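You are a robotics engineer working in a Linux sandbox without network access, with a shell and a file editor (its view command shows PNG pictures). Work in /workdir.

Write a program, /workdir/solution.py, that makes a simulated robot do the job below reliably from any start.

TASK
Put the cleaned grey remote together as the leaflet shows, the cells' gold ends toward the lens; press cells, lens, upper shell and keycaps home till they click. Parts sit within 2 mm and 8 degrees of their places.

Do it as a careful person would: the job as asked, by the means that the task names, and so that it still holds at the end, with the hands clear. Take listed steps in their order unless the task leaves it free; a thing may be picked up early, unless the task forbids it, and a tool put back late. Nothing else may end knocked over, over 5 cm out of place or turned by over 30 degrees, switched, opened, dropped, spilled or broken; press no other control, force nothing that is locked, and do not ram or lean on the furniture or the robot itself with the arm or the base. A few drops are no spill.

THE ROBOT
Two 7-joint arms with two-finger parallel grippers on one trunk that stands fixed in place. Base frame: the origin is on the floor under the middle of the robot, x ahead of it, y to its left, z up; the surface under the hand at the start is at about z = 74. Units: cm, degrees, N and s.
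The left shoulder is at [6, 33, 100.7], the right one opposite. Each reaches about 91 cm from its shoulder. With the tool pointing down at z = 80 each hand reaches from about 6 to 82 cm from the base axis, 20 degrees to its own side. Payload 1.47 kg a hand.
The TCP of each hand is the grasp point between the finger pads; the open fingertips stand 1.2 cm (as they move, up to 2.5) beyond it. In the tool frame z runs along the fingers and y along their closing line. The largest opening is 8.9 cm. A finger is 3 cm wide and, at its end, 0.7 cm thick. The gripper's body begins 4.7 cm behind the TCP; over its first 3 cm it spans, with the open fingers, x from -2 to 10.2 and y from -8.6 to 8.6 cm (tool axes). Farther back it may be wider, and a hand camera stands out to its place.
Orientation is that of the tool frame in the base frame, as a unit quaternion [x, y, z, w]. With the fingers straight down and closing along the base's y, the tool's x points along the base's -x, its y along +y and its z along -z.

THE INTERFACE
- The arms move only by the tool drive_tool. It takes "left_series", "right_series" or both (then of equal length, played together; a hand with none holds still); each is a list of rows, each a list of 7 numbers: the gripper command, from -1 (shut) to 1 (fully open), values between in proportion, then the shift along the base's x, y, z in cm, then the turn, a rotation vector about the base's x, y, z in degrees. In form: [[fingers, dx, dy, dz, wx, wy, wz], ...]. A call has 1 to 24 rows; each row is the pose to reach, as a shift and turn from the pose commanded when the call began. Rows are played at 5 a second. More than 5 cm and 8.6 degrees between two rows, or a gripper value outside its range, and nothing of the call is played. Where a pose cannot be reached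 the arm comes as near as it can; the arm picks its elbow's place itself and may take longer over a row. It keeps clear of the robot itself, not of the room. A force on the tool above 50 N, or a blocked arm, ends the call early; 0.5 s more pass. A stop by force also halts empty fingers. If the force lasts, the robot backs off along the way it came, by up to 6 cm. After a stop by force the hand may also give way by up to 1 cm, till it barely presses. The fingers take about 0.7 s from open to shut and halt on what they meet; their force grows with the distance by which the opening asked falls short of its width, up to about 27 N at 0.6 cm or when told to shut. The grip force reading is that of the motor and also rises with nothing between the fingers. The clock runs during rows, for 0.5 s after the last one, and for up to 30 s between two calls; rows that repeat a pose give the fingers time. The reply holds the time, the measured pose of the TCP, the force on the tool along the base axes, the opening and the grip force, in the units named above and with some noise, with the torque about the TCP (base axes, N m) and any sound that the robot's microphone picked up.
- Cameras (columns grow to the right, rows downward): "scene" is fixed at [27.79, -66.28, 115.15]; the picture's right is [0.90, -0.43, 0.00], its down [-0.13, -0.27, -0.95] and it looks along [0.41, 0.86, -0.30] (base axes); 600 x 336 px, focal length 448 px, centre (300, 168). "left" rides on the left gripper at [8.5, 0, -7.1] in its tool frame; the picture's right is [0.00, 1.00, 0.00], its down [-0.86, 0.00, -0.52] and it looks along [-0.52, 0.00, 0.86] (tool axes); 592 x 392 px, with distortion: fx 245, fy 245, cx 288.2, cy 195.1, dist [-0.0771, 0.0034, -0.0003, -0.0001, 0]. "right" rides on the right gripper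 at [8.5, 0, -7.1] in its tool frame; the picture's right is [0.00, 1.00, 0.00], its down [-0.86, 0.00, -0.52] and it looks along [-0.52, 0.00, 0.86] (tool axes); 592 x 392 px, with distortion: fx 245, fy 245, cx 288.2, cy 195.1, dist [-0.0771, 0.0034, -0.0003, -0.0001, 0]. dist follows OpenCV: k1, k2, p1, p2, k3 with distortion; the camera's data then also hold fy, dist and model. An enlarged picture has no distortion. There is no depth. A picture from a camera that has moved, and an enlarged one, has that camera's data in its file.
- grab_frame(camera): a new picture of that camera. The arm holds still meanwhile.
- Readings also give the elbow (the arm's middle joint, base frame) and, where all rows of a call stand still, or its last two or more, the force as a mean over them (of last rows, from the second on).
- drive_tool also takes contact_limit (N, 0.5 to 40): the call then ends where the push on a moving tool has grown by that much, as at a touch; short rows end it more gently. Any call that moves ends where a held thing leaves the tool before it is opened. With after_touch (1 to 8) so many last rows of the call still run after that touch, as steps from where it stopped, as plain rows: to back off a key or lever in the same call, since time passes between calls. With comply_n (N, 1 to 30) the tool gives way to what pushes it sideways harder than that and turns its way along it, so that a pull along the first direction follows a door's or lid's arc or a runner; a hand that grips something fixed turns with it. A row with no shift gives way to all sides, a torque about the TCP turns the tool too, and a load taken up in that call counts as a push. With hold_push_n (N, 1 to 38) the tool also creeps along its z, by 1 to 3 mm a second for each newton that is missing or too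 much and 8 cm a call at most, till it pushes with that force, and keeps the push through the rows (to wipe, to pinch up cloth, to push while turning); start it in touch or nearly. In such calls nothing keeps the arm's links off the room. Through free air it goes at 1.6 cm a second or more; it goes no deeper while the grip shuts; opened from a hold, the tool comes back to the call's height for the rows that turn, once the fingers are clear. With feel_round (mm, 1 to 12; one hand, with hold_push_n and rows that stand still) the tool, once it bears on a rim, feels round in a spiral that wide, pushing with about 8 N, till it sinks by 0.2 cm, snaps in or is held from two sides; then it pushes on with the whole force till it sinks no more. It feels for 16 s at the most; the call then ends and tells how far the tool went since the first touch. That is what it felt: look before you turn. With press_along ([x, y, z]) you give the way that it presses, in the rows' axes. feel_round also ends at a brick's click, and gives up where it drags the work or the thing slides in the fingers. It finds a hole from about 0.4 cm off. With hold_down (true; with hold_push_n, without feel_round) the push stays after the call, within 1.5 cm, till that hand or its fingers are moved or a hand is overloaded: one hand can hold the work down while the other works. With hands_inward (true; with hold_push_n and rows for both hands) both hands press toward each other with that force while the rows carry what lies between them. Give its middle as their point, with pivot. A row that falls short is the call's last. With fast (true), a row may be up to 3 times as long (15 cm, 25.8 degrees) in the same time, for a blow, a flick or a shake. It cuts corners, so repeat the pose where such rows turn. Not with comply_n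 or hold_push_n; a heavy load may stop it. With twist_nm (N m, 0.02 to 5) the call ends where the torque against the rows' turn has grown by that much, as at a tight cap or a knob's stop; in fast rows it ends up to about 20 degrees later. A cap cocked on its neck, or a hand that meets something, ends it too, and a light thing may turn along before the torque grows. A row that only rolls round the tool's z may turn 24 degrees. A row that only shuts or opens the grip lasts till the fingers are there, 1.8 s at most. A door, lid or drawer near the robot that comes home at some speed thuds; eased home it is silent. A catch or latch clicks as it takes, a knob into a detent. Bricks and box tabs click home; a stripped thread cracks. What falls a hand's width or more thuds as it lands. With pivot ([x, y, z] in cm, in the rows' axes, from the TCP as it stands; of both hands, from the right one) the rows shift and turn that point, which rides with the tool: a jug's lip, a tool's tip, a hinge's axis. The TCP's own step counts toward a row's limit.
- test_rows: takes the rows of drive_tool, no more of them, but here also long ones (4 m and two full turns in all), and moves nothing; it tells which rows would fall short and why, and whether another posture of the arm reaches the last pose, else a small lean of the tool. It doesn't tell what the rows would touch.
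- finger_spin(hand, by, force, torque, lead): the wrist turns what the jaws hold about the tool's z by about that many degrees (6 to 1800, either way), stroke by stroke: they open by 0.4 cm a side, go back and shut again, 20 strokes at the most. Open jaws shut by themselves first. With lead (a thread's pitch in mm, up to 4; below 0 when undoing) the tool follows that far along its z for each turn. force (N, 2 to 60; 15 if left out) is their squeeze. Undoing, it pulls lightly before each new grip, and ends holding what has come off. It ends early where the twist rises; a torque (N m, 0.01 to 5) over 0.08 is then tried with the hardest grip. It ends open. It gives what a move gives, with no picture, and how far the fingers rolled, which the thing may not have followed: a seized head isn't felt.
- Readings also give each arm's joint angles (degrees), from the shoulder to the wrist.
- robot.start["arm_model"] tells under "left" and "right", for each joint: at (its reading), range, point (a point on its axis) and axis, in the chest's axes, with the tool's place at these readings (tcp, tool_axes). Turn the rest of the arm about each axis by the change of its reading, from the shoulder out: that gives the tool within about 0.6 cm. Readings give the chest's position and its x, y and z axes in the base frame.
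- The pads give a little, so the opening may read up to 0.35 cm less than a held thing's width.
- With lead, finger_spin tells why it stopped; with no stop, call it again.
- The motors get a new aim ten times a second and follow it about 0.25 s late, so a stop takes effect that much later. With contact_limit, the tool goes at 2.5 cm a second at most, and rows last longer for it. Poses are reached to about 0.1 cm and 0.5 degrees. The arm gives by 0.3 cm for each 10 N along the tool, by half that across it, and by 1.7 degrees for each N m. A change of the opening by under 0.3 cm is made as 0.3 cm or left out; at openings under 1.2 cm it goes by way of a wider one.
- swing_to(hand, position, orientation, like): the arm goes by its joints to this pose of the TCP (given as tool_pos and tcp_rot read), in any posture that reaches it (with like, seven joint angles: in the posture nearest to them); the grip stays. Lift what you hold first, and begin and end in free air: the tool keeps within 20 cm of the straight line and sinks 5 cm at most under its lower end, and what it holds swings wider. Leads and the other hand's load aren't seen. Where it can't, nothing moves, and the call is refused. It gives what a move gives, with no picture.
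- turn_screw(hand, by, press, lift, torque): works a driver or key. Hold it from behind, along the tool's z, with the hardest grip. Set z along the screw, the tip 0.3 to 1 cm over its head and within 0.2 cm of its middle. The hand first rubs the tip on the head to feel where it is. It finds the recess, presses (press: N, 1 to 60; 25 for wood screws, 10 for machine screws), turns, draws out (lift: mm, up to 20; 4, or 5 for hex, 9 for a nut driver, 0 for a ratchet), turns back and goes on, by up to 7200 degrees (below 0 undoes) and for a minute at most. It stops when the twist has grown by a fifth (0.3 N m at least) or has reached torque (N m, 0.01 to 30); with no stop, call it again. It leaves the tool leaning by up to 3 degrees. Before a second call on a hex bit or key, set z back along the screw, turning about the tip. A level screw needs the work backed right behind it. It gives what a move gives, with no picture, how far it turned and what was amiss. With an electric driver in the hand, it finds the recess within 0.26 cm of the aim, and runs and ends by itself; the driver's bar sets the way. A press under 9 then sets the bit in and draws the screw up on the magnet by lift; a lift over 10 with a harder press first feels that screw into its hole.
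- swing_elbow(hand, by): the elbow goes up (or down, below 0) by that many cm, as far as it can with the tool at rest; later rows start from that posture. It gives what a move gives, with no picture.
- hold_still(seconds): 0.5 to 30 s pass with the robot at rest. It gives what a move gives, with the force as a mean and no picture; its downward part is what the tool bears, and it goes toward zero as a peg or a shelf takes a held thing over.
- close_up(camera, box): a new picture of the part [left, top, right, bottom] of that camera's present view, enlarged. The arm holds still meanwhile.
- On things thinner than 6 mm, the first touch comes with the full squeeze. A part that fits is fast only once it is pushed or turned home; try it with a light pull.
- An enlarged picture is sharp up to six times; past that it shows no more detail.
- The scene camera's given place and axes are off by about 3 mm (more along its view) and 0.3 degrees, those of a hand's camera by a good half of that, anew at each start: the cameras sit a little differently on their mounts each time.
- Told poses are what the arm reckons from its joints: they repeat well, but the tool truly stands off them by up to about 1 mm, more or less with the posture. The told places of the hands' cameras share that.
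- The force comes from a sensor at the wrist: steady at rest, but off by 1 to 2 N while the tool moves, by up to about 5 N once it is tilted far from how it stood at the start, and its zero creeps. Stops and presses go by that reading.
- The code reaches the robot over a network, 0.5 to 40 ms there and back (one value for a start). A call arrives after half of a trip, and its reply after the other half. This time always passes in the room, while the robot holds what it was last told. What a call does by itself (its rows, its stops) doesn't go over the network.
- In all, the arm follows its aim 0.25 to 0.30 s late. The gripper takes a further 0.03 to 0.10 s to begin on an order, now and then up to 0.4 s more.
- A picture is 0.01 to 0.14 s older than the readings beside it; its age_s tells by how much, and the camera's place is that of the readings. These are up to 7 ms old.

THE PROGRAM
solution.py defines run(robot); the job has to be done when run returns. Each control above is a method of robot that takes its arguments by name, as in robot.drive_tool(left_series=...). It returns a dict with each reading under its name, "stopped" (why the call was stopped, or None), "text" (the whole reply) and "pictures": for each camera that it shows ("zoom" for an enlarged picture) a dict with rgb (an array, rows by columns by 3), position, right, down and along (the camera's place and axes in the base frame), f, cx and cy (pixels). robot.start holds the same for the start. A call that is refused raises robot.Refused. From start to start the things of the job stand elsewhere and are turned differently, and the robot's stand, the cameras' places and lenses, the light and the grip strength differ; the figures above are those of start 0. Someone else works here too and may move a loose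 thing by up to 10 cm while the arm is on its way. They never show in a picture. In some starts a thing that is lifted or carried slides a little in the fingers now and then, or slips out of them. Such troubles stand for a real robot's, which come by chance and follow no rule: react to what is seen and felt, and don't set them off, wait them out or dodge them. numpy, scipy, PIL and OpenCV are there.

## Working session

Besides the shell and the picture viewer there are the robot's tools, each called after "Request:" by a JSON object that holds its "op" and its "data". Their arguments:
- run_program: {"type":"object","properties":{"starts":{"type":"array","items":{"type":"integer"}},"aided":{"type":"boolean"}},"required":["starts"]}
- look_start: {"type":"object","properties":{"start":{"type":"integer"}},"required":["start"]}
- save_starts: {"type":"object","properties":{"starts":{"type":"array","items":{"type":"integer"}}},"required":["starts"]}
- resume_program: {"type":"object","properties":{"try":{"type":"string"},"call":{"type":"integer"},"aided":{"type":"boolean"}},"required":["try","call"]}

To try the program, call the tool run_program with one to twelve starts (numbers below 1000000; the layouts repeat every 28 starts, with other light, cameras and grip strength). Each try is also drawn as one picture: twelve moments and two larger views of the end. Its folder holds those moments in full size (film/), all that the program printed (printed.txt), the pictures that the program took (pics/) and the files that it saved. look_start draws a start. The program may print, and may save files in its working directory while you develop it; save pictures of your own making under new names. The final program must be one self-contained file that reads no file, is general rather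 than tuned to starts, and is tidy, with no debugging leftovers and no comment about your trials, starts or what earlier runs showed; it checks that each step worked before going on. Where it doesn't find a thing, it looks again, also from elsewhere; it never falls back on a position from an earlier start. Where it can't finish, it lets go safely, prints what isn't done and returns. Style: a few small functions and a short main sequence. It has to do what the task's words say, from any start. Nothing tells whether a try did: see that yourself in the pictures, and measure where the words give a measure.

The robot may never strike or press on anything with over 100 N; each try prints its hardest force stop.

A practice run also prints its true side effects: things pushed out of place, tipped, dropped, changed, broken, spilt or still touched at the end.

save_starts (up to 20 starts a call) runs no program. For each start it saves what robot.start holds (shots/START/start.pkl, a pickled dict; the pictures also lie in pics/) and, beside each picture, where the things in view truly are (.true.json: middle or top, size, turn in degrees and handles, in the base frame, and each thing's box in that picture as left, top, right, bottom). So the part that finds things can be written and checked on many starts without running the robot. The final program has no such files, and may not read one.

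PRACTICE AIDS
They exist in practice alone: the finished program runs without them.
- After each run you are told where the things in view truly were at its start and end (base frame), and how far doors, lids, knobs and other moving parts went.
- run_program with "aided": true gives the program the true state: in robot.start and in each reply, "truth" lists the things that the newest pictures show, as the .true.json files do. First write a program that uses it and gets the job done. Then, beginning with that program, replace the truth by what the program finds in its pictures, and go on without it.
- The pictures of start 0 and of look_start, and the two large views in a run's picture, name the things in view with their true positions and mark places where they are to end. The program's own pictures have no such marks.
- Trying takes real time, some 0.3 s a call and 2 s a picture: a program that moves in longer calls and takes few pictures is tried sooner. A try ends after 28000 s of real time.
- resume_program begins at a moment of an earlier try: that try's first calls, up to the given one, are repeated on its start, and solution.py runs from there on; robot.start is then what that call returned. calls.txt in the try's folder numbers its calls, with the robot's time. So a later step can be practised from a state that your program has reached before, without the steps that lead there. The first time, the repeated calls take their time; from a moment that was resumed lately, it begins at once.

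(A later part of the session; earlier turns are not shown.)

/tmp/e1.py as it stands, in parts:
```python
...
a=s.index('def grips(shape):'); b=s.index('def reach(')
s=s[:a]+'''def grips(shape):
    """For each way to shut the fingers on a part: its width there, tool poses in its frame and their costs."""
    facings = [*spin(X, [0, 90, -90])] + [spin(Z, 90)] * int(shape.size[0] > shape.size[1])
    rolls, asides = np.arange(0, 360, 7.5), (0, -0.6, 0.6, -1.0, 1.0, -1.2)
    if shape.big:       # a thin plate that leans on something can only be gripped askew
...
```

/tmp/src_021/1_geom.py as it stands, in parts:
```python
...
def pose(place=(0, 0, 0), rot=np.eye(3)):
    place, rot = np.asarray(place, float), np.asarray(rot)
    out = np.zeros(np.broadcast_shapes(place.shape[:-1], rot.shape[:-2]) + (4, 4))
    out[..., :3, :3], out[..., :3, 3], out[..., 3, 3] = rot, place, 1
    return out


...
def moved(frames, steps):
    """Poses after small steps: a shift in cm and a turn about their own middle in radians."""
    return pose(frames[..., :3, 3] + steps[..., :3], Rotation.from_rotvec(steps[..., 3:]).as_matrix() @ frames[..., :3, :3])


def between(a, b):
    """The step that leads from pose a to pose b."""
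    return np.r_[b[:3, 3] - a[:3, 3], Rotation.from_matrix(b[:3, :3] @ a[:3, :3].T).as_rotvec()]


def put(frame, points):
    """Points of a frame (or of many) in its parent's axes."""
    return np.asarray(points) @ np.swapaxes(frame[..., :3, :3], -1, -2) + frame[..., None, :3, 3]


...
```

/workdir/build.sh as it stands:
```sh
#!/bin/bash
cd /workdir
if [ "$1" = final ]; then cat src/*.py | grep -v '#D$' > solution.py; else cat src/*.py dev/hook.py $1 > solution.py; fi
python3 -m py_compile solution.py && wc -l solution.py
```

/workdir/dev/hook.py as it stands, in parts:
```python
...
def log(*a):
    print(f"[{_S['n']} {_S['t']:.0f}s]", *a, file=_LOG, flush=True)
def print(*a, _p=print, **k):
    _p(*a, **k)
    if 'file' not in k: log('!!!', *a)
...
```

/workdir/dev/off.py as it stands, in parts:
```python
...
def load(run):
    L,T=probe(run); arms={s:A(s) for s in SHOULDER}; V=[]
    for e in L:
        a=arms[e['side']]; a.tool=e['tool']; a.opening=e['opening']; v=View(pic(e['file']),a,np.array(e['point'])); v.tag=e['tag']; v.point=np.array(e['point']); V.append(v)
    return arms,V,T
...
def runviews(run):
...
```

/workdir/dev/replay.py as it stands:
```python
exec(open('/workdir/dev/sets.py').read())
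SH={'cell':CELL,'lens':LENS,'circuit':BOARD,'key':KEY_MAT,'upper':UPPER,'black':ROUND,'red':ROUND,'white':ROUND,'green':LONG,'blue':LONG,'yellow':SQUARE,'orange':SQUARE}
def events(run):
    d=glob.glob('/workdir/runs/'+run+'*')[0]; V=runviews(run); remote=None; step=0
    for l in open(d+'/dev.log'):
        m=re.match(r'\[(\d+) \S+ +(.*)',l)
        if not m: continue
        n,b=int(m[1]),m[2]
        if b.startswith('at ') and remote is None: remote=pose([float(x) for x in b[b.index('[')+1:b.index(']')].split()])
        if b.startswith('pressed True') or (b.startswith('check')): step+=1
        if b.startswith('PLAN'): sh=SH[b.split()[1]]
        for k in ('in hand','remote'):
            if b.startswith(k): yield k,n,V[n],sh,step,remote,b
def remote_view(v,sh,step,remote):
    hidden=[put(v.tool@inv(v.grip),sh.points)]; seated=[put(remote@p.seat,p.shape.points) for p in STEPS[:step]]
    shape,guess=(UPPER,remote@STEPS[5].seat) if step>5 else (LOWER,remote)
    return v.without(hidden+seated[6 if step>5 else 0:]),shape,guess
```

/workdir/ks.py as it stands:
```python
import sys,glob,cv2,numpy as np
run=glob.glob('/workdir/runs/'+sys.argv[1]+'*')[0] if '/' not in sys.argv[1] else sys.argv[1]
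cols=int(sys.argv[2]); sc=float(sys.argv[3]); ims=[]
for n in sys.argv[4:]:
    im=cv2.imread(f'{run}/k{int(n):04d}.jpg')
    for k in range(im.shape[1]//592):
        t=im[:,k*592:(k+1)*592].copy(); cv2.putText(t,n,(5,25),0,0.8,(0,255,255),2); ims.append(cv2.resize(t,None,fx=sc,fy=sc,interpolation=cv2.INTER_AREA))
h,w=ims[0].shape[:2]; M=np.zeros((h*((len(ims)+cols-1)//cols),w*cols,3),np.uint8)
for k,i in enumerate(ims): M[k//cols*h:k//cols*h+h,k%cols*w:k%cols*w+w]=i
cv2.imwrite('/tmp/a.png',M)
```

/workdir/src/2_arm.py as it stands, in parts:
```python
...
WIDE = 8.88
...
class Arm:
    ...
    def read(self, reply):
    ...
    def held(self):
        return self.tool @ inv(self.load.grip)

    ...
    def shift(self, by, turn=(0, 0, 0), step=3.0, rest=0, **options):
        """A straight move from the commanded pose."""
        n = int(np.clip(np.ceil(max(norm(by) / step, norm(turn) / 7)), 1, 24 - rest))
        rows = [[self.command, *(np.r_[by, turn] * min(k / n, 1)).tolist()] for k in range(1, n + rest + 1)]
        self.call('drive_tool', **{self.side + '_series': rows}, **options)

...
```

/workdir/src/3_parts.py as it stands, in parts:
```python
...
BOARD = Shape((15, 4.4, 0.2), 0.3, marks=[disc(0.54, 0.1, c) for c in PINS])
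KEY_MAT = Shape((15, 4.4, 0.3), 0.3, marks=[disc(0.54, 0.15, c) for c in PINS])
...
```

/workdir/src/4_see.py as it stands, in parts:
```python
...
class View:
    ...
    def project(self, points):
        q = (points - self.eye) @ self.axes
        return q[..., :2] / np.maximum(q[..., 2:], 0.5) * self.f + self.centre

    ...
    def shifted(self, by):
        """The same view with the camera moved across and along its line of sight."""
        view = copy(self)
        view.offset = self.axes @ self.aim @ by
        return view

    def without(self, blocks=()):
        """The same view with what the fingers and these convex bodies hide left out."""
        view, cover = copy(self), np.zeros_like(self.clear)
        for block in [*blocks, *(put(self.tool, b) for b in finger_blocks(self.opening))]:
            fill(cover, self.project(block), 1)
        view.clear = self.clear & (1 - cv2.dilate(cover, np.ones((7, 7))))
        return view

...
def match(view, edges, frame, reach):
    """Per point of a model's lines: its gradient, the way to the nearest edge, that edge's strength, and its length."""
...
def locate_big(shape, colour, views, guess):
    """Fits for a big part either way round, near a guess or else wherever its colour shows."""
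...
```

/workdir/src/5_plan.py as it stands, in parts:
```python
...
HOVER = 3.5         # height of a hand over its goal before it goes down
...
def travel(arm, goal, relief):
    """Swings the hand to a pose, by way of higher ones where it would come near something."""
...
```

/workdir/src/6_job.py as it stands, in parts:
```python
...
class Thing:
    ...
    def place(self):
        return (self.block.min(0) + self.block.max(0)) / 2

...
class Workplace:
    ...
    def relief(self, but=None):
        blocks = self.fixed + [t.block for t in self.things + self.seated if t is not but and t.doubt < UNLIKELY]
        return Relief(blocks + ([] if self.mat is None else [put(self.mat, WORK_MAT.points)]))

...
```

```bash
cd /workdir && cat > dev/inject.py <<'EOF'


# ---- fault injection (development only)
_R = np.random.default_rng()
_DONE = set()
P_BIG, P_SMALL = 1.0, 0.25
_insert = insert
def insert(place, part):
    key = len(place.seated)
    if key not in _DONE:
        _DONE.add(key)
        if _R.random() < (P_BIG if part.shape.big else P_SMALL):
            arm = place.arm
            f = _R.uniform(0, 1) ** (1 if part.shape.big else 0.4)
            goal = pose(HOVER * Z) @ arm.load.place
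            mid = moved(arm.tool, f * between(arm.tool, goal))
            mid[2, 3] = max(arm.tool[2, 3], goal[2, 3]) + _R.uniform(0, 2)
            try: travel(arm, mid, place.relief())
            except Trouble: return _insert(place, part)
            log('!!! INJECT', part.name, f'{f:.2f}', (arm.held[:3, 3] - place.remote[:3, 3]))
            c = float(np.clip((arm.load.width + 0.5) / WIDE * 2 - 1, -1, 1))
            arm.robot.drive_tool(**{arm.side + '_series': [[c, 0, 0, 0, 0, 0, 0]] * 3})
            arm.shift([0, 0, 0], rest=3)
    return _insert(place, part)
EOF
./build.sh dev/inject.py
```

```text
1412 solution.py
```

Request:
{"op": "run_program", "data": {"starts": [140,152,154,156,160,145], "aided": true}}

```text
start 140: the program ran to its end; ended at 450 s after 372 calls; force stops 0; side effects: none; picture: runs/022_start140/film.png
truly, at the start (base frame, cm): green circuit board middle [67.0, 28.0, 75.7], turned -90.0 degrees; cream key mat middle [67.0, 36.0, 75.7], turned -90.0 degrees; black and gold cell middle [80.1, -18.5, 75.1], turned -95.0 degrees; black and gold cell middle [75.2, -15.3, 75.4], turned 76.0 degrees; dark red lens middle [76.6, -21.9, 74.4], turned -167.0 degrees; upper remote shell middle [67.0, 19.8, 75.6], turned -90.0 degrees; round red keycap middle [59.0, -2.5, 75.5], turned -90.0 degrees; round black keycap middle [64.0, -6.5, 75.5], turned -90.0 degrees; long blue keycap middle [78.4, 13.0, 75.5], turned -169.0 degrees; long green keycap middle [66.8, -19.0, 75.5], turned 36.0 degrees; square orange keycap middle [59.0, -11.0, 75.5], turned -90.0 degrees; square yellow keycap middle [64.0, 2.0, 75.5], turned -90.0 degrees; round white keycap middle [59.0, 2.0, 75.5], turned -90.0 degrees;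 round white keycap middle [68.2, -2.0, 75.5], turned -90.0 degrees; round white keycap middle [64.5, -11.0, 75.5], turned -90.0 degrees; round white keycap middle [71.3, -2.9, 75.5], turned -84.0 degrees
truly, at the end (base frame, cm): green circuit board middle [67.0, 15.3, 76.2], turned -89.0 degrees; cream key mat middle [67.0, 36.0, 75.7], turned -90.0 degrees; black and gold cell middle [64.0, 8.9, 75.7], turned -90.0 degrees; black and gold cell middle [64.0, 11.1, 75.7], turned -90.0 degrees; dark red lens middle [75.4, 10.0, 75.6], turned 91.0 degrees; upper remote shell middle [67.0, 19.8, 75.6], turned -90.0 degrees; round red keycap middle [59.0, -2.5, 75.5], turned -90.0 degrees; round black keycap middle [64.0, -6.5, 75.5], turned -90.0 degrees; long blue keycap middle [78.4, 13.0, 75.5], turned -169.0 degrees; long green keycap middle [66.8, -19.0, 75.5], turned 36.0 degrees; square orange keycap middle [59.0, -11.0, 75.5], turned -90.0 degrees; square yellow keycap middle [64.0, 2.0, 75.5], turned -90.0 degrees; round white keycap middle [59.0, 2.0, 75.5], turned -90.0 degrees; round white keycap middle [68.2, -2.0, 75.5], turned -90.0 degrees; round white keycap middle [64.5, -11.0, 75.5], turned -90.0 degrees; round white keycap middle [71.3, -2.9, 75.5], turned -84.0 degrees
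lens: it slipped out of the fingers
circuit board: it slipped out of the fingers
circuit board: there is no room to take hold
circuit board: there is no room to take hold
circuit board: there is no room to take hold
circuit board: there is no room to take hold
circuit board: there is no room to take hold
circuit board: there is no room to take hold
circuit board: there is no room to take hold
circuit board: there is no room to take hold
circuit board: there is no room to take hold
circuit board: there is no room to take hold
circuit board: there is no room to take hold
circuit board: there is no room to take hold
circuit board: there is no room to take hold
circuit board: there is no room to take hold
circuit board: there is no room to take hold
the circuit board cannot be fitted; not done: circuit board, key mat, upper shell, black keycap, red keycap, green keycap, blue keycap, yellow keycap, orange keycap, white keycap, white keycap, white keycap, white keycap
seated 3 calls 372 robot s 450 real s 477

start 152: the program ran to its end; ended at 485 s after 421 calls; force stops 0; side effects: none; picture: runs/022_start152/film.png
truly, at the start (base frame, cm): green circuit board middle [62.0, 33.0, 75.7], turned -90.0 degrees; cream key mat middle [62.0, 41.0, 75.7], turned -90.0 degrees; black and gold cell middle [71.3, -9.2, 75.4], turned 92.0 degrees; black and gold cell middle [53.3, -15.4, 75.4], turned 5.0 degrees; dark red lens middle [56.4, -15.1, 75.3], turned 105.0 degrees; upper remote shell middle [62.0, 24.8, 75.6], turned -90.0 degrees; round red keycap middle [54.0, 2.5, 75.5], turned -90.0 degrees; round black keycap middle [59.0, -1.5, 75.5], turned -90.0 degrees; long blue keycap middle [66.9, 3.6, 75.5], turned -167.0 degrees; long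 green keycap middle [70.8, 3.6, 75.5], turned -153.0 degrees; square orange keycap middle [54.0, -6.0, 75.5], turned -90.0 degrees; square yellow keycap middle [59.0, 7.0, 75.5], turned -90.0 degrees; round white keycap middle [54.0, 7.0, 75.5], turned -90.0 degrees; round white keycap middle [63.2, 3.0, 75.5], turned -90.0 degrees; round white keycap middle [59.5, -6.0, 75.5], turned -90.0 degrees; round white keycap middle [72.6, -2.0, 75.5], turned 118.0 degrees
truly, at the end (base frame, cm): green circuit board middle [62.2, 30.6, 75.4], turned -89.0 degrees; cream key mat middle [62.0, 41.0, 75.7], turned -90.0 degrees; black and gold cell middle [59.0, 16.1, 75.7], turned -90.0 degrees; black and gold cell middle [59.0, 13.9, 75.7], turned 91.0 degrees; dark red lens middle [70.4, 15.0, 75.6], turned 90.0 degrees; upper remote shell middle [62.0, 24.8, 75.6], turned -90.0 degrees; round red keycap middle [54.0, 2.5, 75.5], turned -90.0 degrees; round black keycap middle [59.0, -1.5, 75.5], turned -90.0 degrees; long blue keycap middle [66.9, 3.6, 75.5], turned -167.0 degrees; long green keycap middle [70.8, 3.6, 75.5], turned -153.0 degrees; square orange keycap middle [53.5, -6.0, 75.5], turned -92.0 degrees; square yellow keycap middle [59.0, 7.0, 75.5], turned -90.0 degrees; round white keycap middle [54.0, 7.0, 75.5], turned -90.0 degrees; round white keycap middle [63.2, 3.0, 75.5], turned -90.0 degrees; round white keycap middle [65.9, -13.3, 75.5], turned -88.0 degrees; round white keycap middle [72.6, -2.0, 75.5], turned 118.0 degrees
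cell: it slipped out of the fingers
lens: it does not click home
circuit board: it slipped out of the fingers
circuit board: there is no room to take hold
circuit board: there is no room to take hold
circuit board: there is no room to take hold
circuit board: there is no room to take hold
circuit board: there is no room to take hold
circuit board: there is no room to take hold
circuit board: there is no room to take hold
circuit board: there is no room to take hold
circuit board: there is no room to take hold
circuit board: there is no room to take hold
circuit board: there is no room to take hold
circuit board: there is no room to take hold
circuit board: there is no room to take hold
circuit board: there is no room to take hold
circuit board: there is no room to take hold
the circuit board cannot be fitted; not done: circuit board, key mat, upper shell, black keycap, red keycap, green keycap, blue keycap, yellow keycap, orange keycap, white keycap, white keycap, white keycap, white keycap
seated 3 calls 421 robot s 485 real s 531

start 154: the program ran to its end; ended at 436 s after 367 calls; force stops 0; side effects: none; picture: runs/022_start154/film.png
truly, at the start (base frame, cm): green circuit board middle [62.0, 23.0, 75.7], turned -90.0 degrees; cream key mat middle [62.0, 31.0, 75.7], turned -90.0 degrees; black and gold cell middle [71.2, -25.6, 75.4], turned -2.0 degrees; black and gold cell middle [65.2, -24.0, 75.4], turned 131.0 degrees; dark red lens middle [72.1, -19.4, 75.3], turned 51.0 degrees; upper remote shell middle [62.0, 14.8, 75.6], turned -90.0 degrees; round red keycap middle [54.0, -7.5, 75.5], turned -90.0 degrees; round black keycap middle [59.0, -11.5, 75.5], turned -90.0 degrees; long blue keycap middle [73.2, -8.2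, 75.5], turned -10.0 degrees; long green keycap middle [53.9, -24.9, 75.5], turned 3.0 degrees; square orange keycap middle [54.0, -16.0, 75.5], turned -90.0 degrees; square yellow keycap middle [59.0, -3.0, 75.5], turned -90.0 degrees; round white keycap middle [54.0, -3.0, 75.5], turned -90.0 degrees; round white keycap middle [63.2, -7.0, 75.5], turned -90.0 degrees; round white keycap middle [59.5, -16.0, 75.5], turned -90.0 degrees; round white keycap middle [67.9, -19.6, 75.5], turned -86.0 degrees
truly, at the end (base frame, cm): green circuit board middle [62.4, 20.9, 75.5], turned -92.0 degrees; cream key mat middle [62.0, 31.0, 75.7], turned -90.0 degrees; black and gold cell middle [59.0, 3.9, 75.7], turned -90.0 degrees; black and gold cell middle [59.0, 6.1, 75.7], turned -90.0 degrees; dark red lens middle [70.4, 5.0, 75.6], turned 90.0 degrees; upper remote shell middle [62.1, 14.7, 75.6], turned -88.0 degrees; round red keycap middle [54.9, -13.0, 75.5], turned -89.0 degrees; round black keycap middle [59.0, -11.5, 75.5], turned -90.0 degrees; long blue keycap middle [73.2, -8.2, 75.5], turned -10.0 degrees; long green keycap middle [53.9, -24.9, 75.5], turned 3.0 degrees; square orange keycap middle [54.0, -16.0, 75.5], turned -90.0 degrees; square yellow keycap middle [59.0, -3.0, 75.5], turned -90.0 degrees; round white keycap middle [54.0, -3.0, 75.5], turned -90.0 degrees; round white keycap middle [63.2, -7.0, 75.5], turned -90.0 degrees; round white keycap middle [59.5, -16.0, 75.5], turned -90.0 degrees; round white keycap middle [67.9, -19.6, 75.5], turned -86.0 degrees
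cell: it slipped out of the fingers
circuit board: it slipped out of the fingers
circuit board: the fingers missed it
circuit board: there is no room to take hold
circuit board: the fingers missed it
circuit board: there is no room to take hold
circuit board: there is no room to take hold
circuit board: there is no room to take hold
circuit board: there is no room to take hold
circuit board: there is no room to take hold
circuit board: there is no room to take hold
circuit board: there is no room to take hold
circuit board: there is no room to take hold
circuit board: there is no room to take hold
circuit board: there is no room to take hold
circuit board: there is no room to take hold
circuit board: there is no room to take hold
the circuit board cannot be fitted; not done: circuit board, key mat, upper shell, black keycap, red keycap, green keycap, blue keycap, yellow keycap, orange keycap, white keycap, white keycap, white keycap, white keycap
seated 3 calls 367 robot s 436 real s 463

start 156: the program ran to its end; ended at 506 s after 421 calls; force stops 0; side effects: none; picture: runs/022_start156/film.png
truly, at the start (base frame, cm): green circuit board middle [62.0, 13.0, 75.7], turned -90.0 degrees; cream key mat middle [62.0, 21.0, 75.7], turned -90.0 degrees; black and gold cell middle [57.7, -33.2, 75.4], turned -143.0 degrees; black and gold cell middle [70.2, -12.3, 75.4], turned -46.0 degrees; dark red lens middle [52.8, -35.9, 75.3], turned 153.0 degrees; upper remote shell middle [62.0, 4.8, 75.6], turned -90.0 degrees; round red keycap middle [54.0, -17.5, 75.5], turned -90.0 degrees; round black keycap middle [59.0, -21.5, 75.5], turned -90.0 degrees; long blue keycap middle [71.8, -17.4, 75.5], turned -117.0 degrees; long green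 keycap middle [73.3, -29.4, 75.5], turned 82.0 degrees; square orange keycap middle [54.0, -26.0, 75.5], turned -90.0 degrees; square yellow keycap middle [59.0, -13.0, 75.5], turned -90.0 degrees; round white keycap middle [54.0, -13.0, 75.5], turned -90.0 degrees; round white keycap middle [63.2, -17.0, 75.5], turned -90.0 degrees; round white keycap middle [59.5, -26.0, 75.5], turned -90.0 degrees; round white keycap middle [66.0, -34.3, 75.5], turned -157.0 degrees
truly, at the end (base frame, cm): green circuit board middle [62.1, -5.1, 76.5], turned -90.0 degrees; cream key mat middle [61.9, 16.7, 75.0], turned -92.0 degrees; black and gold cell middle [59.0, -6.1, 75.7], turned -90.0 degrees; black and gold cell middle [59.0, -3.9, 75.7], turned -90.0 degrees; dark red lens middle [70.4, -5.0, 75.6], turned -90.0 degrees; upper remote shell middle [62.0, 4.8, 75.6], turned -90.0 degrees; round red keycap middle [54.0, -17.5, 75.5], turned -90.0 degrees; round black keycap middle [59.0, -21.5, 75.5], turned -90.0 degrees; long blue keycap middle [71.8, -17.4, 75.5], turned -117.0 degrees; long green keycap middle [73.3, -29.4, 75.5], turned 82.0 degrees; square orange keycap middle [54.0, -26.0, 75.5], turned -90.0 degrees; square yellow keycap middle [59.0, -13.0, 75.5], turned -90.0 degrees; round white keycap middle [54.0, -13.0, 75.5], turned -90.0 degrees; round white keycap middle [63.2, -17.0, 75.5], turned -90.0 degrees; round white keycap middle [59.5, -26.0, 75.5], turned -90.0 degrees; round white keycap middle [66.0, -34.3, 75.5], turned -157.0 degrees
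lens: it slipped out of the fingers
circuit board: it slipped out of the fingers
circuit board: the fingers missed it
circuit board: the fingers missed it
key mat: it slipped out of the fingers
key mat: there is no room to take hold
key mat: there is no room to take hold
key mat: there is no room to take hold
key mat: there is no room to take hold
key mat: there is no room to take hold
key mat: there is no room to take hold
key mat: there is no room to take hold
key mat: there is no room to take hold
key mat: there is no room to take hold
key mat: there is no room to take hold
key mat: there is no room to take hold
key mat: there is no room to take hold
key mat: there is no room to take hold
key mat: there is no room to take hold
key mat: there is no room to take hold
the key mat cannot be fitted; not done: key mat, upper shell, black keycap, red keycap, green keycap, blue keycap, yellow keycap, orange keycap, white keycap, white keycap, white keycap, white keycap
seated 4 calls 421 robot s 506 real s 540

start 160: the program ran to its end; ended at 440 s after 371 calls; force stops 0; side effects: none; picture: runs/022_start160/film.png
truly, at the start (base frame, cm): green circuit board middle [62.0, 28.0, 75.7], turned -90.0 degrees; cream key mat middle [62.0, 36.0, 75.7], turned -90.0 degrees; black and gold cell middle [72.1, -12.3, 75.4], turned 24.0 degrees; black and gold cell middle [50.9, -20.0, 75.4], turned 75.0 degrees; dark red lens middle [59.3, -19.4, 75.3], turned -144.0 degrees; upper remote shell middle [62.0, 19.8, 75.6], turned -90.0 degrees; round red keycap middle [54.0, -2.5, 75.5], turned -90.0 degrees; round black keycap middle [59.0, -6.5, 75.5], turned -90.0 degrees; long blue keycap middle [68.0, 2.0, 75.5], turned -90.0 degrees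; long green keycap middle [65.1, -20.1, 75.5], turned 134.0 degrees; square orange keycap middle [54.0, -11.0, 75.5], turned -90.0 degrees; square yellow keycap middle [59.0, 2.0, 75.5], turned -90.0 degrees; round white keycap middle [54.0, 2.0, 75.5], turned -90.0 degrees; round white keycap middle [63.2, -2.0, 75.5], turned -90.0 degrees; round white keycap middle [59.5, -11.0, 75.5], turned -90.0 degrees; round white keycap middle [72.7, -4.9, 75.5], turned -36.0 degrees
truly, at the end (base frame, cm): green circuit board middle [61.9, 15.8, 75.9], turned -90.0 degrees; cream key mat middle [62.0, 36.0, 75.7], turned -90.0 degrees; black and gold cell middle [59.0, 8.9, 75.7], turned -90.0 degrees; black and gold cell middle [59.0, 11.1, 75.7], turned -90.0 degrees; dark red lens middle [70.4, 10.0, 75.6], turned -90.0 degrees; upper remote shell middle [62.0, 19.8, 75.6], turned -90.0 degrees; round red keycap middle [54.0, -2.5, 75.5], turned -90.0 degrees; round black keycap middle [59.0, -6.5, 75.5], turned -90.0 degrees; long blue keycap middle [68.0, 2.0, 75.5], turned -90.0 degrees; long green keycap middle [65.1, -20.1, 75.5], turned 134.0 degrees; square orange keycap middle [54.0, -11.0, 75.5], turned -90.0 degrees; square yellow keycap middle [59.0, 2.0, 75.5], turned -90.0 degrees; round white keycap middle [54.0, 2.0, 75.5], turned -90.0 degrees; round white keycap middle [63.2, -2.0, 75.5], turned -90.0 degrees; round white keycap middle [59.5, -11.0, 75.5], turned -90.0 degrees; round white keycap middle [72.7, -4.9, 75.5], turned -36.0 degrees
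circuit board: it slipped out of the fingers
circuit board: there is no room to take hold
circuit board: there is no room to take hold
circuit board: there is no room to take hold
circuit board: there is no room to take hold
circuit board: there is no room to take hold
circuit board: there is no room to take hold
circuit board: there is no room to take hold
circuit board: there is no room to take hold
circuit board: there is no room to take hold
circuit board: there is no room to take hold
circuit board: there is no room to take hold
circuit board: there is no room to take hold
circuit board: there is no room to take hold
circuit board: there is no room to take hold
circuit board: there is no room to take hold
the circuit board cannot be fitted; not done: circuit board, key mat, upper shell, black keycap, red keycap, green keycap, blue keycap, yellow keycap, orange keycap, white keycap, white keycap, white keycap, white keycap
seated 3 calls 371 robot s 440 real s 489

start 145: the simulator could not run this start; take another
```

```bash
cd /workdir && for s in 140 152 154 156 160; do echo == $s; grep -E "INJECT|PLAN (circ|key|upp)|big|truth (green circ|cream|upper)|closed|missed|absent|click" runs/022_start$s/dev.log | awk '/INJECT (circ|key)/{f=1} f' | head -24 | cut -c1-150 | sed 's/  */ /g'; done; python3 - <<'EOF'
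import cv2,numpy as np,glob
ims=[]
for s in (140,152,154,156,160):
    f=sorted(glob.glob(f'/workdir/runs/022_start{s}/k0*.jpg'))[-1]; im=cv2.imread(f)[:,:592]; cv2.putText(im,str(s),(5,25),0,0.8,(0,255,255),2); ims.append(im)
ims.append(0*ims[0]); cv2.imwrite('/tmp/a.png',np.vstack([np.hstack(ims[i:i+2]) for i in (0,2,4)]))
EOF
```

```text
== 140
[252 318s] !!! INJECT circuit board 0.70 [-0.01 5.48 5.86]
[261 328s] big [15. 4.4 0.2] [66.88 15.31 76.15] q 0.76 ev 208 193
[261 328s] truth green circuit board [67.0, 15.3, 76.2] err [-0.12 0.01 -0.05] tilt 10 11
[267 334s] big [17.6 5.8 1.5] [66.93 19.79 75.64] q 0.68 ev 281 11
[267 334s] truth upper remote shell [67.0, 19.8, 75.6] err [-0.08 -0. 0.05] tilt 0 0
[274 342s] big [15. 4.4 0.2] [66.89 15.29 76.15] q 0.78 ev 232 218
[274 342s] truth green circuit board [67.0, 15.3, 76.2] err [-0.11 -0.01 -0.05] tilt 10 11
[281 350s] big [15. 4.4 0.2] [66.88 15.28 76.15] q 0.75 ev 192 177
[281 350s] truth green circuit board [67.0, 15.3, 76.2] err [-0.12 -0.02 -0.05] tilt 10 11
[288 357s] big [15. 4.4 0.2] [66.87 15.31 76.13] q 0.75 ev 201 185
[288 357s] truth green circuit board [67.0, 15.3, 76.2] err [-0.13 0.01 -0.07] tilt 10 11
[295 364s] big [15. 4.4 0.2] [66.89 15.33 76.17] q 0.83 ev 266 248
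[295 364s] truth green circuit board [67.0, 15.3, 76.2] err [-0.11 0.03 -0.03] tilt 10 10
[302 372s] big [15. 4.4 0.2] [66.89 15.29 76.18] q 0.77 ev 215 201
[302 372s] truth green circuit board [67.0, 15.3, 76.2] err [-0.11 -0.01 -0.02] tilt 10 11
[309 380s] big [15. 4.4 0.2] [66.89 15.29 76.12] q 0.77 ev 217 204
[309 380s] truth green circuit board [67.0, 15.3, 76.2] err [-0.11 -0.01 -0.08] tilt 10 10
[316 388s] big [15. 4.4 0.2] [66.88 15.29 76.17] q 0.78 ev 231 217
[316 388s] truth green circuit board [67.0, 15.3, 76.2] err [-0.12 -0.01 -0.03] tilt 10 11
[323 396s] big [15. 4.4 0.2] [66.9 15.3 76.16] q 0.79 ev 237 223
[323 396s] truth green circuit board [67.0, 15.3, 76.2] err [-0.1 0. -0.04] tilt 10 11
[330 402s] big [15. 4.4 0.2] [66.94 15.25 76.11] q 0.80 ev 225 213
[330 402s] truth green circuit board [67.0, 15.3, 76.2] err [-0.06 -0.05 -0.09] tilt 10 11
[337 408s] big [15. 4.4 0.2] [66.88 15.31 76.19] q 0.75 ev 206 190
== 152
[301 357s] !!! INJECT circuit board 0.17 [-0.02 15.02 6.42]
[310 367s] big [15. 4.4 0.2] [62.3 30.55 75.45] q 0.91 ev 335 314
[310 367s] truth green circuit board [62.2, 30.6, 75.4] err [ 0.1 -0.05 0.05] tilt 11 11
[316 373s] big [17.6 5.8 1.5] [62.05 24.78 75.66] q 0.87 ev 552 196
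[316 373s] truth upper remote shell [62.0, 24.8, 75.6] err [ 0.05 -0.01 0.05] tilt 0 0
[323 380s] big [15. 4.4 0.2] [62.3 30.55 75.44] q 0.90 ev 329 311
[323 380s] truth green circuit board [62.2, 30.6, 75.4] err [ 0.1 -0.05 0.04] tilt 11 11
[330 386s] big [15. 4.4 0.2] [62.29 30.54 75.45] q 0.87 ev 296 274
[330 386s] truth green circuit board [62.2, 30.6, 75.4] err [ 0.09 -0.06 0.05] tilt 11 12
[337 394s] big [15. 4.4 0.2] [62.3 30.56 75.47] q 0.86 ev 270 254
[337 394s] truth green circuit board [62.2, 30.6, 75.4] err [ 0.1 -0.04 0.07] tilt 11 11
[344 401s] big [15. 4.4 0.2] [62.3 30.56 75.41] q 0.87 ev 296 278
[344 401s] truth green circuit board [62.2, 30.6, 75.4] err [ 0.1 -0.04 0.01] tilt 11 11
[351 407s] big [15. 4.4 0.2] [62.32 30.58 75.46] q 0.83 ev 239 220
[351 407s] truth green circuit board [62.2, 30.6, 75.4] err [ 0.12 -0.02 0.06] tilt 11 12
[358 414s] big [15. 4.4 0.2] [62.33 30.57 75.39] q 0.80 ev 221 208
[358 414s] truth green circuit board [62.2, 30.6, 75.4] err [ 0.13 -0.03 -0.01] tilt 11 11
[365 421s] big [15. 4.4 0.2] [62.31 30.55 75.48] q 0.83 ev 242 222
[365 421s] truth green circuit board [62.2, 30.6, 75.4] err [ 0.11 -0.05 0.08] tilt 11 12
[372 428s] big [15. 4.4 0.2] [62.31 30.54 75.42] q 0.87 ev 285 264
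[372 428s] truth green circuit board [62.2, 30.6, 75.4] err [ 0.11 -0.06 0.02] tilt 11 12
[379 436s] big [15. 4.4 0.2] [62.27 30.53 75.4 ] q 0.90 ev 331 312
[379 436s] truth green circuit board [62.2, 30.6, 75.4] err [ 0.07 -0.07 0. ] tilt 11 11
[386 443s] big [15. 4.4 0.2] [62.26 30.55 75.45] q 0.89 ev 325 308
== 154
[221 264s] !!! INJECT circuit board 0.05 [-0.05 17.18 5.82]
[230 273s] big [15. 4.4 0.2] [62.01 22.11 75.66] q 0.89 ev 326 304
[230 273s] truth green circuit board [62.0, 22.1, 75.7] err [ 0.02 0.01 -0. ] tilt 0 0
[236 280s] big [17.6 5.8 1.5] [62.07 14.78 75.61] q 0.85 ev 505 192
[236 280s] truth upper remote shell [62.0, 14.8, 75.6] err [ 0.08 -0.01 0.05] tilt 0 0
[236 280s] PLAN circuit board left cost 0.8 w 4.400000000000002 direct True [ 0. -0. 2.19] tilts 0 0
[247 295s] closed 0.99 [-2. 2.2 8.5]
[248 297s] !!! circuit board: the fingers missed it
[255 304s] big [15. 4.4 0.2] [62.33 19.98 75.44] q 0.74 ev 199 185
[255 304s] truth green circuit board [62.3, 20.0, 75.4] err [ 0.06 -0. 0.3 ] tilt 10 0
[262 312s] big [15. 4.4 0.2] [62.47 20.03 75.79] q 0.66 ev 124 122
[265 316s] big [15. 4.4 0.2] [62.35 19.95 76.09] q 0.77 ev 295 290
[268 319s] big [15. 4.4 0.2] [62.42 19.97 76.28] q 0.71 ev 297 293
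[268 319s] truth green circuit board [62.3, 20.0, 75.4] err [ 0.12 -0.03 0.88] tilt 10 5
[268 319s] PLAN circuit board left cost -2.7 w 4.400000000000002 direct True [ 3. -0. 2.27] tilts 5 0
[275 331s] closed 0.0 [ 0.3 0. -0.3]
[276 332s] !!! circuit board: the fingers missed it
[283 339s] big [15. 4.4 0.2] [62.45 20.87 75.45] q 0.87 ev 302 282
[283 339s] truth green circuit board [62.4, 20.9, 75.5] err [ 0.05 -0.03 -0.05] tilt 12 12
[290 347s] big [15. 4.4 0.2] [62.45 20.88 75.44] q 0.86 ev 270 253
[290 347s] truth green circuit board [62.4, 20.9, 75.5] err [ 0.05 -0.02 -0.06] tilt 12 13
[297 354s] big [15. 4.4 0.2] [62.46 20.87 75.45] q 0.85 ev 277 258
[297 354s] truth green circuit board [62.4, 20.9, 75.5] err [ 0.06 -0.03 -0.05] tilt 12 12
[304 361s] big [15. 4.4 0.2] [62.44 20.87 75.45] q 0.83 ev 243 223
== 156
[214 259s] !!! INJECT circuit board 0.94 [-0.01 1.25 5.35]
[223 268s] big [15. 4.4 0.2] [62.08 -3.67 76.68] q 0.82 ev 235 218
[223 268s] truth green circuit board [62.1, -3.6, 76.7] err [-0.02 -0.07 -0.02] tilt 13 13
[223 268s] PLAN circuit board left cost 4.1 w 4.4 direct True [3. 0. 2.12] tilts 13 0
[231 283s] closed 4.39 [ 0.2 -0.4 0.1]
[249 305s] big [15. 4.4 0.2] [61.78 -5.04 76.46] q 0.91 ev 302 292
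[252 307s] big [15. 4.4 0.2] [61.82 -5.06 76.56] q 0.86 ev 442 430
[252 307s] truth green circuit board [61.9, -5.0, 76.5] err [-0.08 -0.06 0.06] tilt 0 3
[252 307s] PLAN circuit board left cost 1.3 w 4.400000000000002 direct True [0. 0. 2.27] tilts 3 0
[263 321s] closed 0.0 [-0.8 -0.9 3.1]
[264 323s] !!! circuit board: the fingers missed it
[271 329s] big [15. 4.4 0.2] [62.11 -5.15 76.72] q 0.83 ev 262 252
[271 329s] truth green circuit board [62.0, -5.1, 76.5] err [ 0.11 -0.05 0.22] tilt 0 3
[271 329s] PLAN circuit board left cost -0.6 w 4.4 direct True [3. 0. 2.12] tilts 3 0
[281 345s] closed 0.0 [-0.1 0. 2.1]
[282 347s] !!! circuit board: the fingers missed it
[289 354s] big [15. 4.4 0.2] [61.97 -5.09 76.37] q 0.81 ev 253 237
[289 354s] truth green circuit board [62.1, -5.1, 76.5] err [-0.13 0.01 -0.13] tilt 0 0
[295 359s] big [15. 4.4 0.3] [61.99 20.92 75.8 ] q 0.82 ev 257 235
[295 359s] truth cream key mat [62.0, 21.0, 75.7] err [-0.02 -0.08 0.05] tilt 0 0
[295 359s] PLAN key mat left cost 1.2 w 4.400000000000002 direct True [-0. -0. 1.97] tilts 0 0
[304 371s] closed 4.39 [ 0.4 -0.3 0.1]
[307 374s] !!! INJECT key mat 0.17 [-0.15 21.6 7.11]
[316 384s] big [15. 4.4 0.3] [61.96 16.61 75.05] q 0.84 ev 273 249
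== 160
[203 243s] !!! INJECT circuit board 0.64 [0. 6.53 6.99]
[212 252s] big [15. 4.4 0.2] [62.04 15.75 76.29] q 0.72 ev 157 157
[215 256s] big [15. 4.4 0.2] [61.98 15.7 76.13] q 0.73 ev 259 257
[218 261s] big [15. 4.4 0.2] [62.01 15.66 76.04] q 0.73 ev 346 326
[218 261s] truth green circuit board [61.9, 15.8, 75.9] err [ 0.11 -0.14 0.14] tilt 26 21
[224 267s] big [17.6 5.8 1.5] [62.1 19.71 75.71] q 0.65 ev 224 -84
[224 267s] truth upper remote shell [62.0, 19.8, 75.6] err [ 0.09 -0.08 0.05] tilt 0 0
[231 276s] big [15. 4.4 0.2] [61.99 15.72 76.14] q 0.72 ev 158 155
[234 279s] big [15. 4.4 0.2] [62. 15.67 76.06] q 0.73 ev 251 245
[237 284s] big [15. 4.4 0.2] [62.01 15.69 76.03] q 0.73 ev 351 333
[237 284s] truth green circuit board [61.9, 15.8, 75.9] err [ 0.11 -0.11 0.13] tilt 26 21
[244 292s] big [15. 4.4 0.2] [62. 15.67 76.1 ] q 0.70 ev 140 130
[244 292s] truth green circuit board [61.9, 15.8, 75.9] err [ 0.1 -0.13 0.2 ] tilt 26 21
[251 300s] big [15. 4.4 0.2] [61.99 15.71 76.14] q 0.73 ev 158 156
[254 303s] big [15. 4.4 0.2] [61.99 15.71 76.06] q 0.71 ev 229 219
[257 307s] big [15. 4.4 0.2] [62. 15.68 76.09] q 0.72 ev 326 314
[257 307s] truth green circuit board [61.9, 15.8, 75.9] err [ 0.1 -0.12 0.19] tilt 26 21
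[264 314s] big [15. 4.4 0.2] [61.99 15.7 76.2 ] q 0.71 ev 148 142
[267 317s] big [15. 4.4 0.2] [61.99 15.71 76.18] q 0.72 ev 240 234
[270 320s] big [15. 4.4 0.2] [61.99 15.72 76.17] q 0.71 ev 287 277
[270 320s] truth green circuit board [61.9, 15.8, 75.9] err [ 0.09 -0.08 0.27] tilt 26 22
[277 329s] big [15. 4.4 0.2] [61.99 15.69 75.94] q 0.76 ev 208 197
[277 329s] truth green circuit board [61.9, 15.8, 75.9] err [ 0.09 -0.11 0.04] tilt 26 21
[284 338s] big [15. 4.4 0.2] [62. 15.71 76.11] q 0.68 ev 121 115
```

View /tmp/a.png

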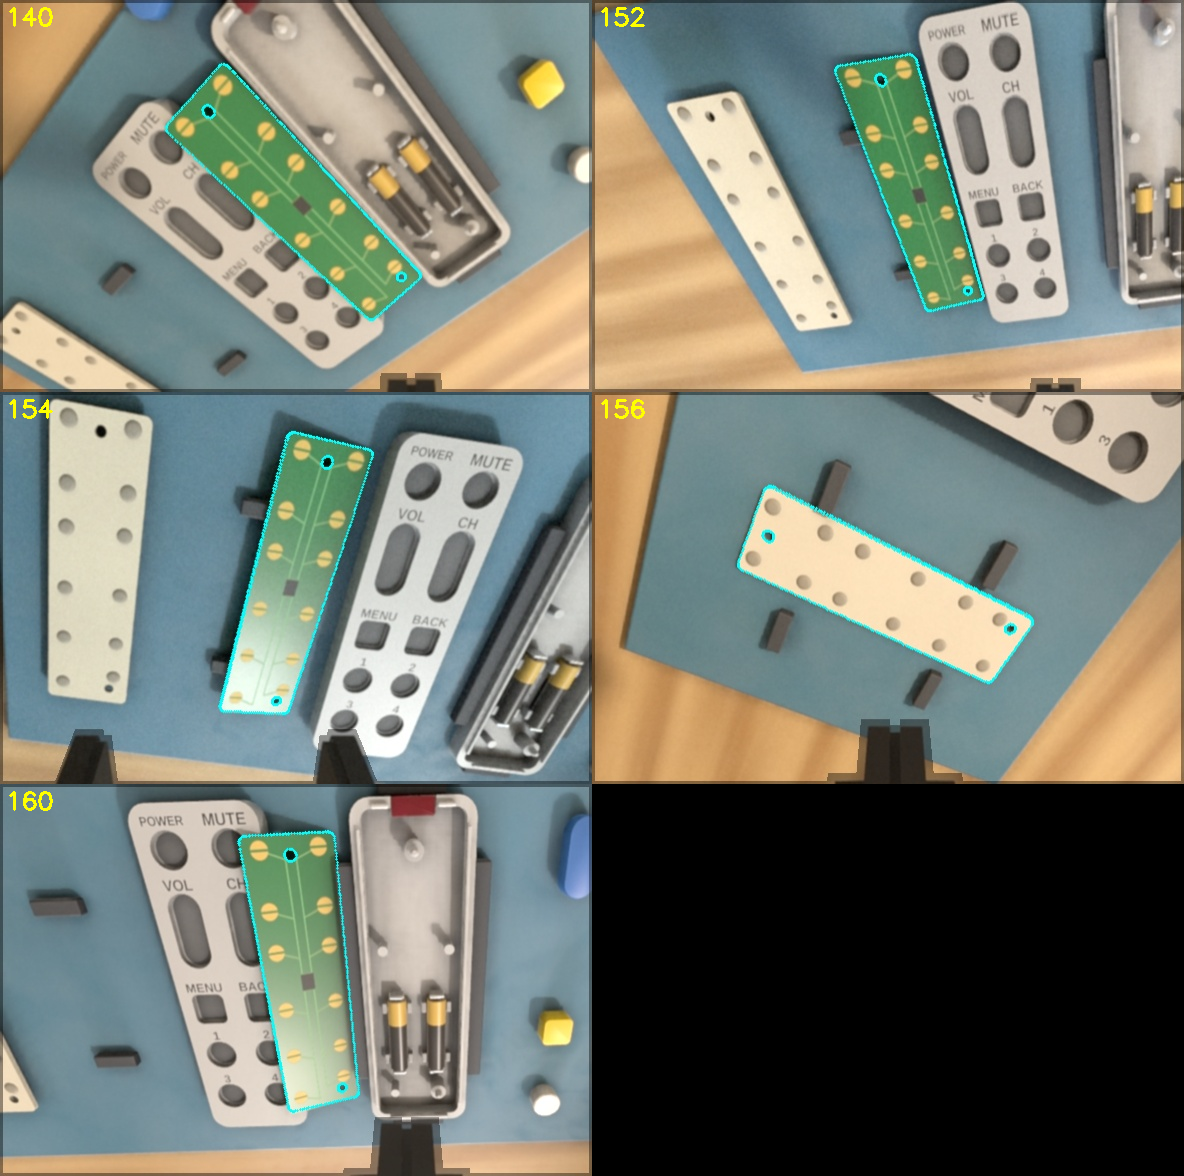

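```bash
cd /workdir && grep -E "in seat|short|descend|in hand|remote " runs/022_start156/dev.log | awk -F'[[ ]' '$2>225 && $2<295' | cut -c1-170 | sed 's/  */ /g'; grep -B8 -A12 "does not click" runs/022_start152/dev.log | cut -c1-170 | sed 's/  */ /g'; python3 ks.py 022_start154 2 0.9 255 268
```

```text
[230 282s] descend [-0.07 -0. -0.01] [ 0.1 -0.4 -0.1] None
[235 287s] in hand [-0. 0.01 -0.01] q 0.92 [ 0. 0.01 -0.02] pitch 0.0 q 0.92
[236 287s] remote [-0.21 -0.05 -0. ] [0. 0. 0.04] q 0.72 d -0.05
[241 295s] descend [-0. -0.05 0.14] [ 0.4 -0.1 0.3] stopped in row 17 (left hand): the force on the tool changed by as much as was asked; the commanded pose now lies 
[241 295s] short 0.14 rest 0.15
[252 307s] in seat? [-0.27 -0.17 -0.07] [-0.25 -0.09 0.2 ]
[262 320s] descend [ 0. -0.03 0.02] [ 0.2 -0.1 -0.2] None
[271 329s] in seat? [ 0.03 -0.24 0.05] [ 0.03 -0.22 0.39]
[280 344s] descend [-0.04 0.05 0.04] [ 0.2 -0.2 -0.2] None
[289 354s] in seat? [-0.11 -0.17 -0.17] [-0.11 -0.16 -0.09]
[236 280s] descend [-0.03 -0.01 -0.09] [-0.1 -0.2 0.1] None
[237 281s] closed 2.01 [ 0.1 -0.1 0. ]
[241 285s] in hand [-0.09 -0. 0.05] q 0.81 [ 0.01 -0. -0.08] pitch -0.6 q 0.86
[242 285s] remote [-0.03 0.06 0. ] [-0. -0. 0.07] q 0.68 d 0.03
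[245 291s] descend [0.04 0.02 0.73] [0.2 0.1 0.7] stopped in row 11 (left hand): the force on the tool changed by as much as was asked; the commanded pose now lies on the
[245 291s] short 0.73 rest 0.69
[256 305s] descend [ 0.01 -0.01 -0.09] [-0.1 -0.1 0.8] stopped in row 20 (left hand): the force on the tool changed by as much as was asked; the commanded pose now lies 
[268 314s] pressed False [-0.03 0.01 -0.13] [-7.7 2.2 34.9] 3.0
[269 315s] !!! lens: it does not click home
[276 322s] small red [2. 0.8 0.9] n 2 tilt 1 q 0.78 ev 154 123
[276 322s] truth dark red lens [70.5, 15.1, 75.6] err [0.08 0. 0.08] tilt 0 1
[276 322s] in seat? [0.09 0.21 0.02] [0.11 0.22 0.04]
[281 333s] descend [ 0.03 -0.02 -0.09] [-0.2 -0.1 0.3] stopped in row 18 (left hand): the force on the tool changed by as much as was asked; the commanded pose now lies 
[282 334s] heard snap
[282 334s] pressed True [-0.04 -0.08 -0.1 ] [-1.2 -0.2 3.8] 0.25
[283 335s] HOME lens
[289 340s] big [15. 4.4 0.2] [62.07 32.99 75.62] q 0.92 ev 326 306
[289 340s] truth green circuit board [62.0, 33.0, 75.7] err [ 0.08 -0.01 -0. ] tilt 0 0
[289 340s] PLAN circuit board left cost 2.5 w 4.400000000000002 direct True [-0. -0. 2.04] tilts 0 0
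[293 345s] relook [-0. 0.03 -0. ] q 0.92
[297 352s] descend [ 0.01 -0.06 -0.1 ] [ 0. -0.1 0.4] None
```

View /tmp/a.png

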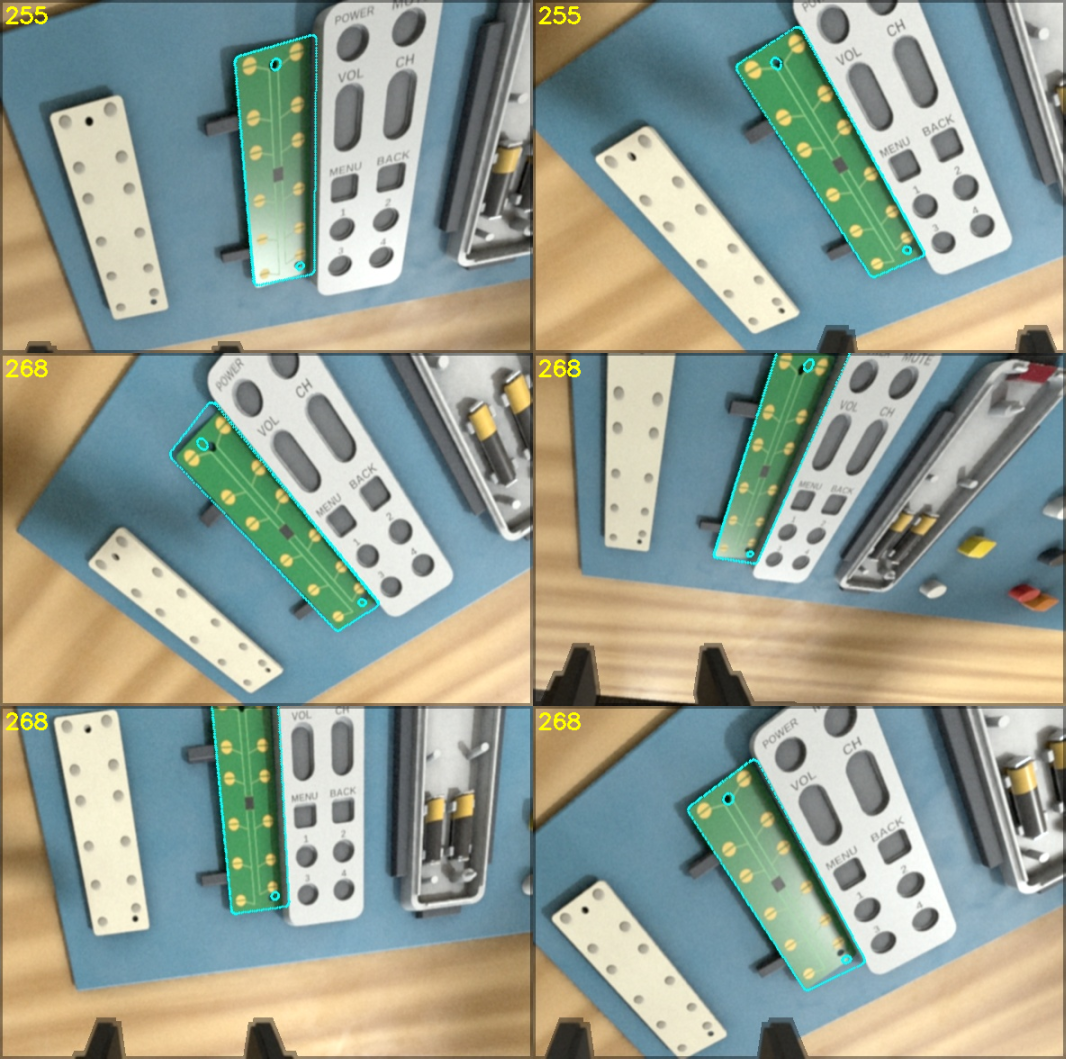

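```bash
cd /workdir && cat > /tmp/t3.py <<'EOF'
exec(open('/workdir/dev/replay.py').read())
def rect(v,fr,z,L=8.5,W=3,s=60):
    y,x=np.mgrid[-W:W:1/s,-L:L:1/s]; P=put(fr,np.dstack([x,-y,0*x+z]).reshape(-1,3)).reshape(*x.shape,3)
    im=cv2.remap(v.rgb,v.project(P).astype(np.float32),None,cv2.INTER_CUBIC)
    im=(255*np.clip(im/np.percentile(im,99.7),0,1)**.7).astype(np.uint8)
    for k in range(-8,9): im[:12,int((k+L)*s)]=(255,0,0)
    for k in range(-2,3): im[int((k+W)*s),:12]=(255,0,0)
    return im
V=runviews('022_start156'); print([n for n in V.ns if 195<n<325])
ims=[]
import re
def lastfit(n,sh,col,g):
    k=V.ns.index(n); vs=[V[m].without() for m in V.ns[k-1:k+1]]
    b,r=locate_big(sh,col,vs,g); return [v.shifted(s) for v,s in zip(vs,b.shifts)],b.pose
n0=[int(re.match(r'\[(\d+)',l)[1]) for l in open('/workdir/runs/022_start156/dev.log') if 'big [15.' in l][0]
vs,fr=lastfit(n0,BOARD,'green',pose([62,13,75.7])); ims.append(rect(vs[0],fr,.1))
vs,fr=lastfit(295,KEY_MAT,'cream',pose([62,21,75.7])); ims.append(rect(vs[0],fr,.15)); kf=fr
vs,fr=lastfit(316,KEY_MAT,'cream',pose([62,16.6,75.05])); print(fr[:3,3])
ims.append(rect(vs[0],pose([62,13,75.6]),0,W=2)); ims.append(rect(vs[0],pose([62,21,75.6]),0,W=2))
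cv2.imwrite('/tmp/a.png',np.vstack(ims)[...,::-1])
EOF
OMP_NUM_THREADS=1 python3 /tmp/t3.py
```

```text
[198, 201, 207, 220, 223, 227, 235, 236, 246, 249, 252, 256, 268, 271, 275, 286, 289, 292, 295, 299, 313, 316, 320, 323]
[61.956 16.613 75.047]Traceback (most recent call last):
  File "/tmp/t3.py", line 19, in <module>
    ims.append(rect(vs[0],pose([62,13,75.6]),0,W=2)); ims.append(rect(vs[0],pose([62,21,75.6]),0,W=2))
               ~~~~^^^^^^^^^^^^^^^^^^^^^^^^^^^^^^^^
  File "/tmp/t3.py", line 7, in rect
    for k in range(-2,3): im[int((k+W)*s),:12]=(255,0,0)
                          ~~^^^^^^^^^^^^^^^^^^
IndexError: index 240 is out of bounds for axis 0 with size 240
```

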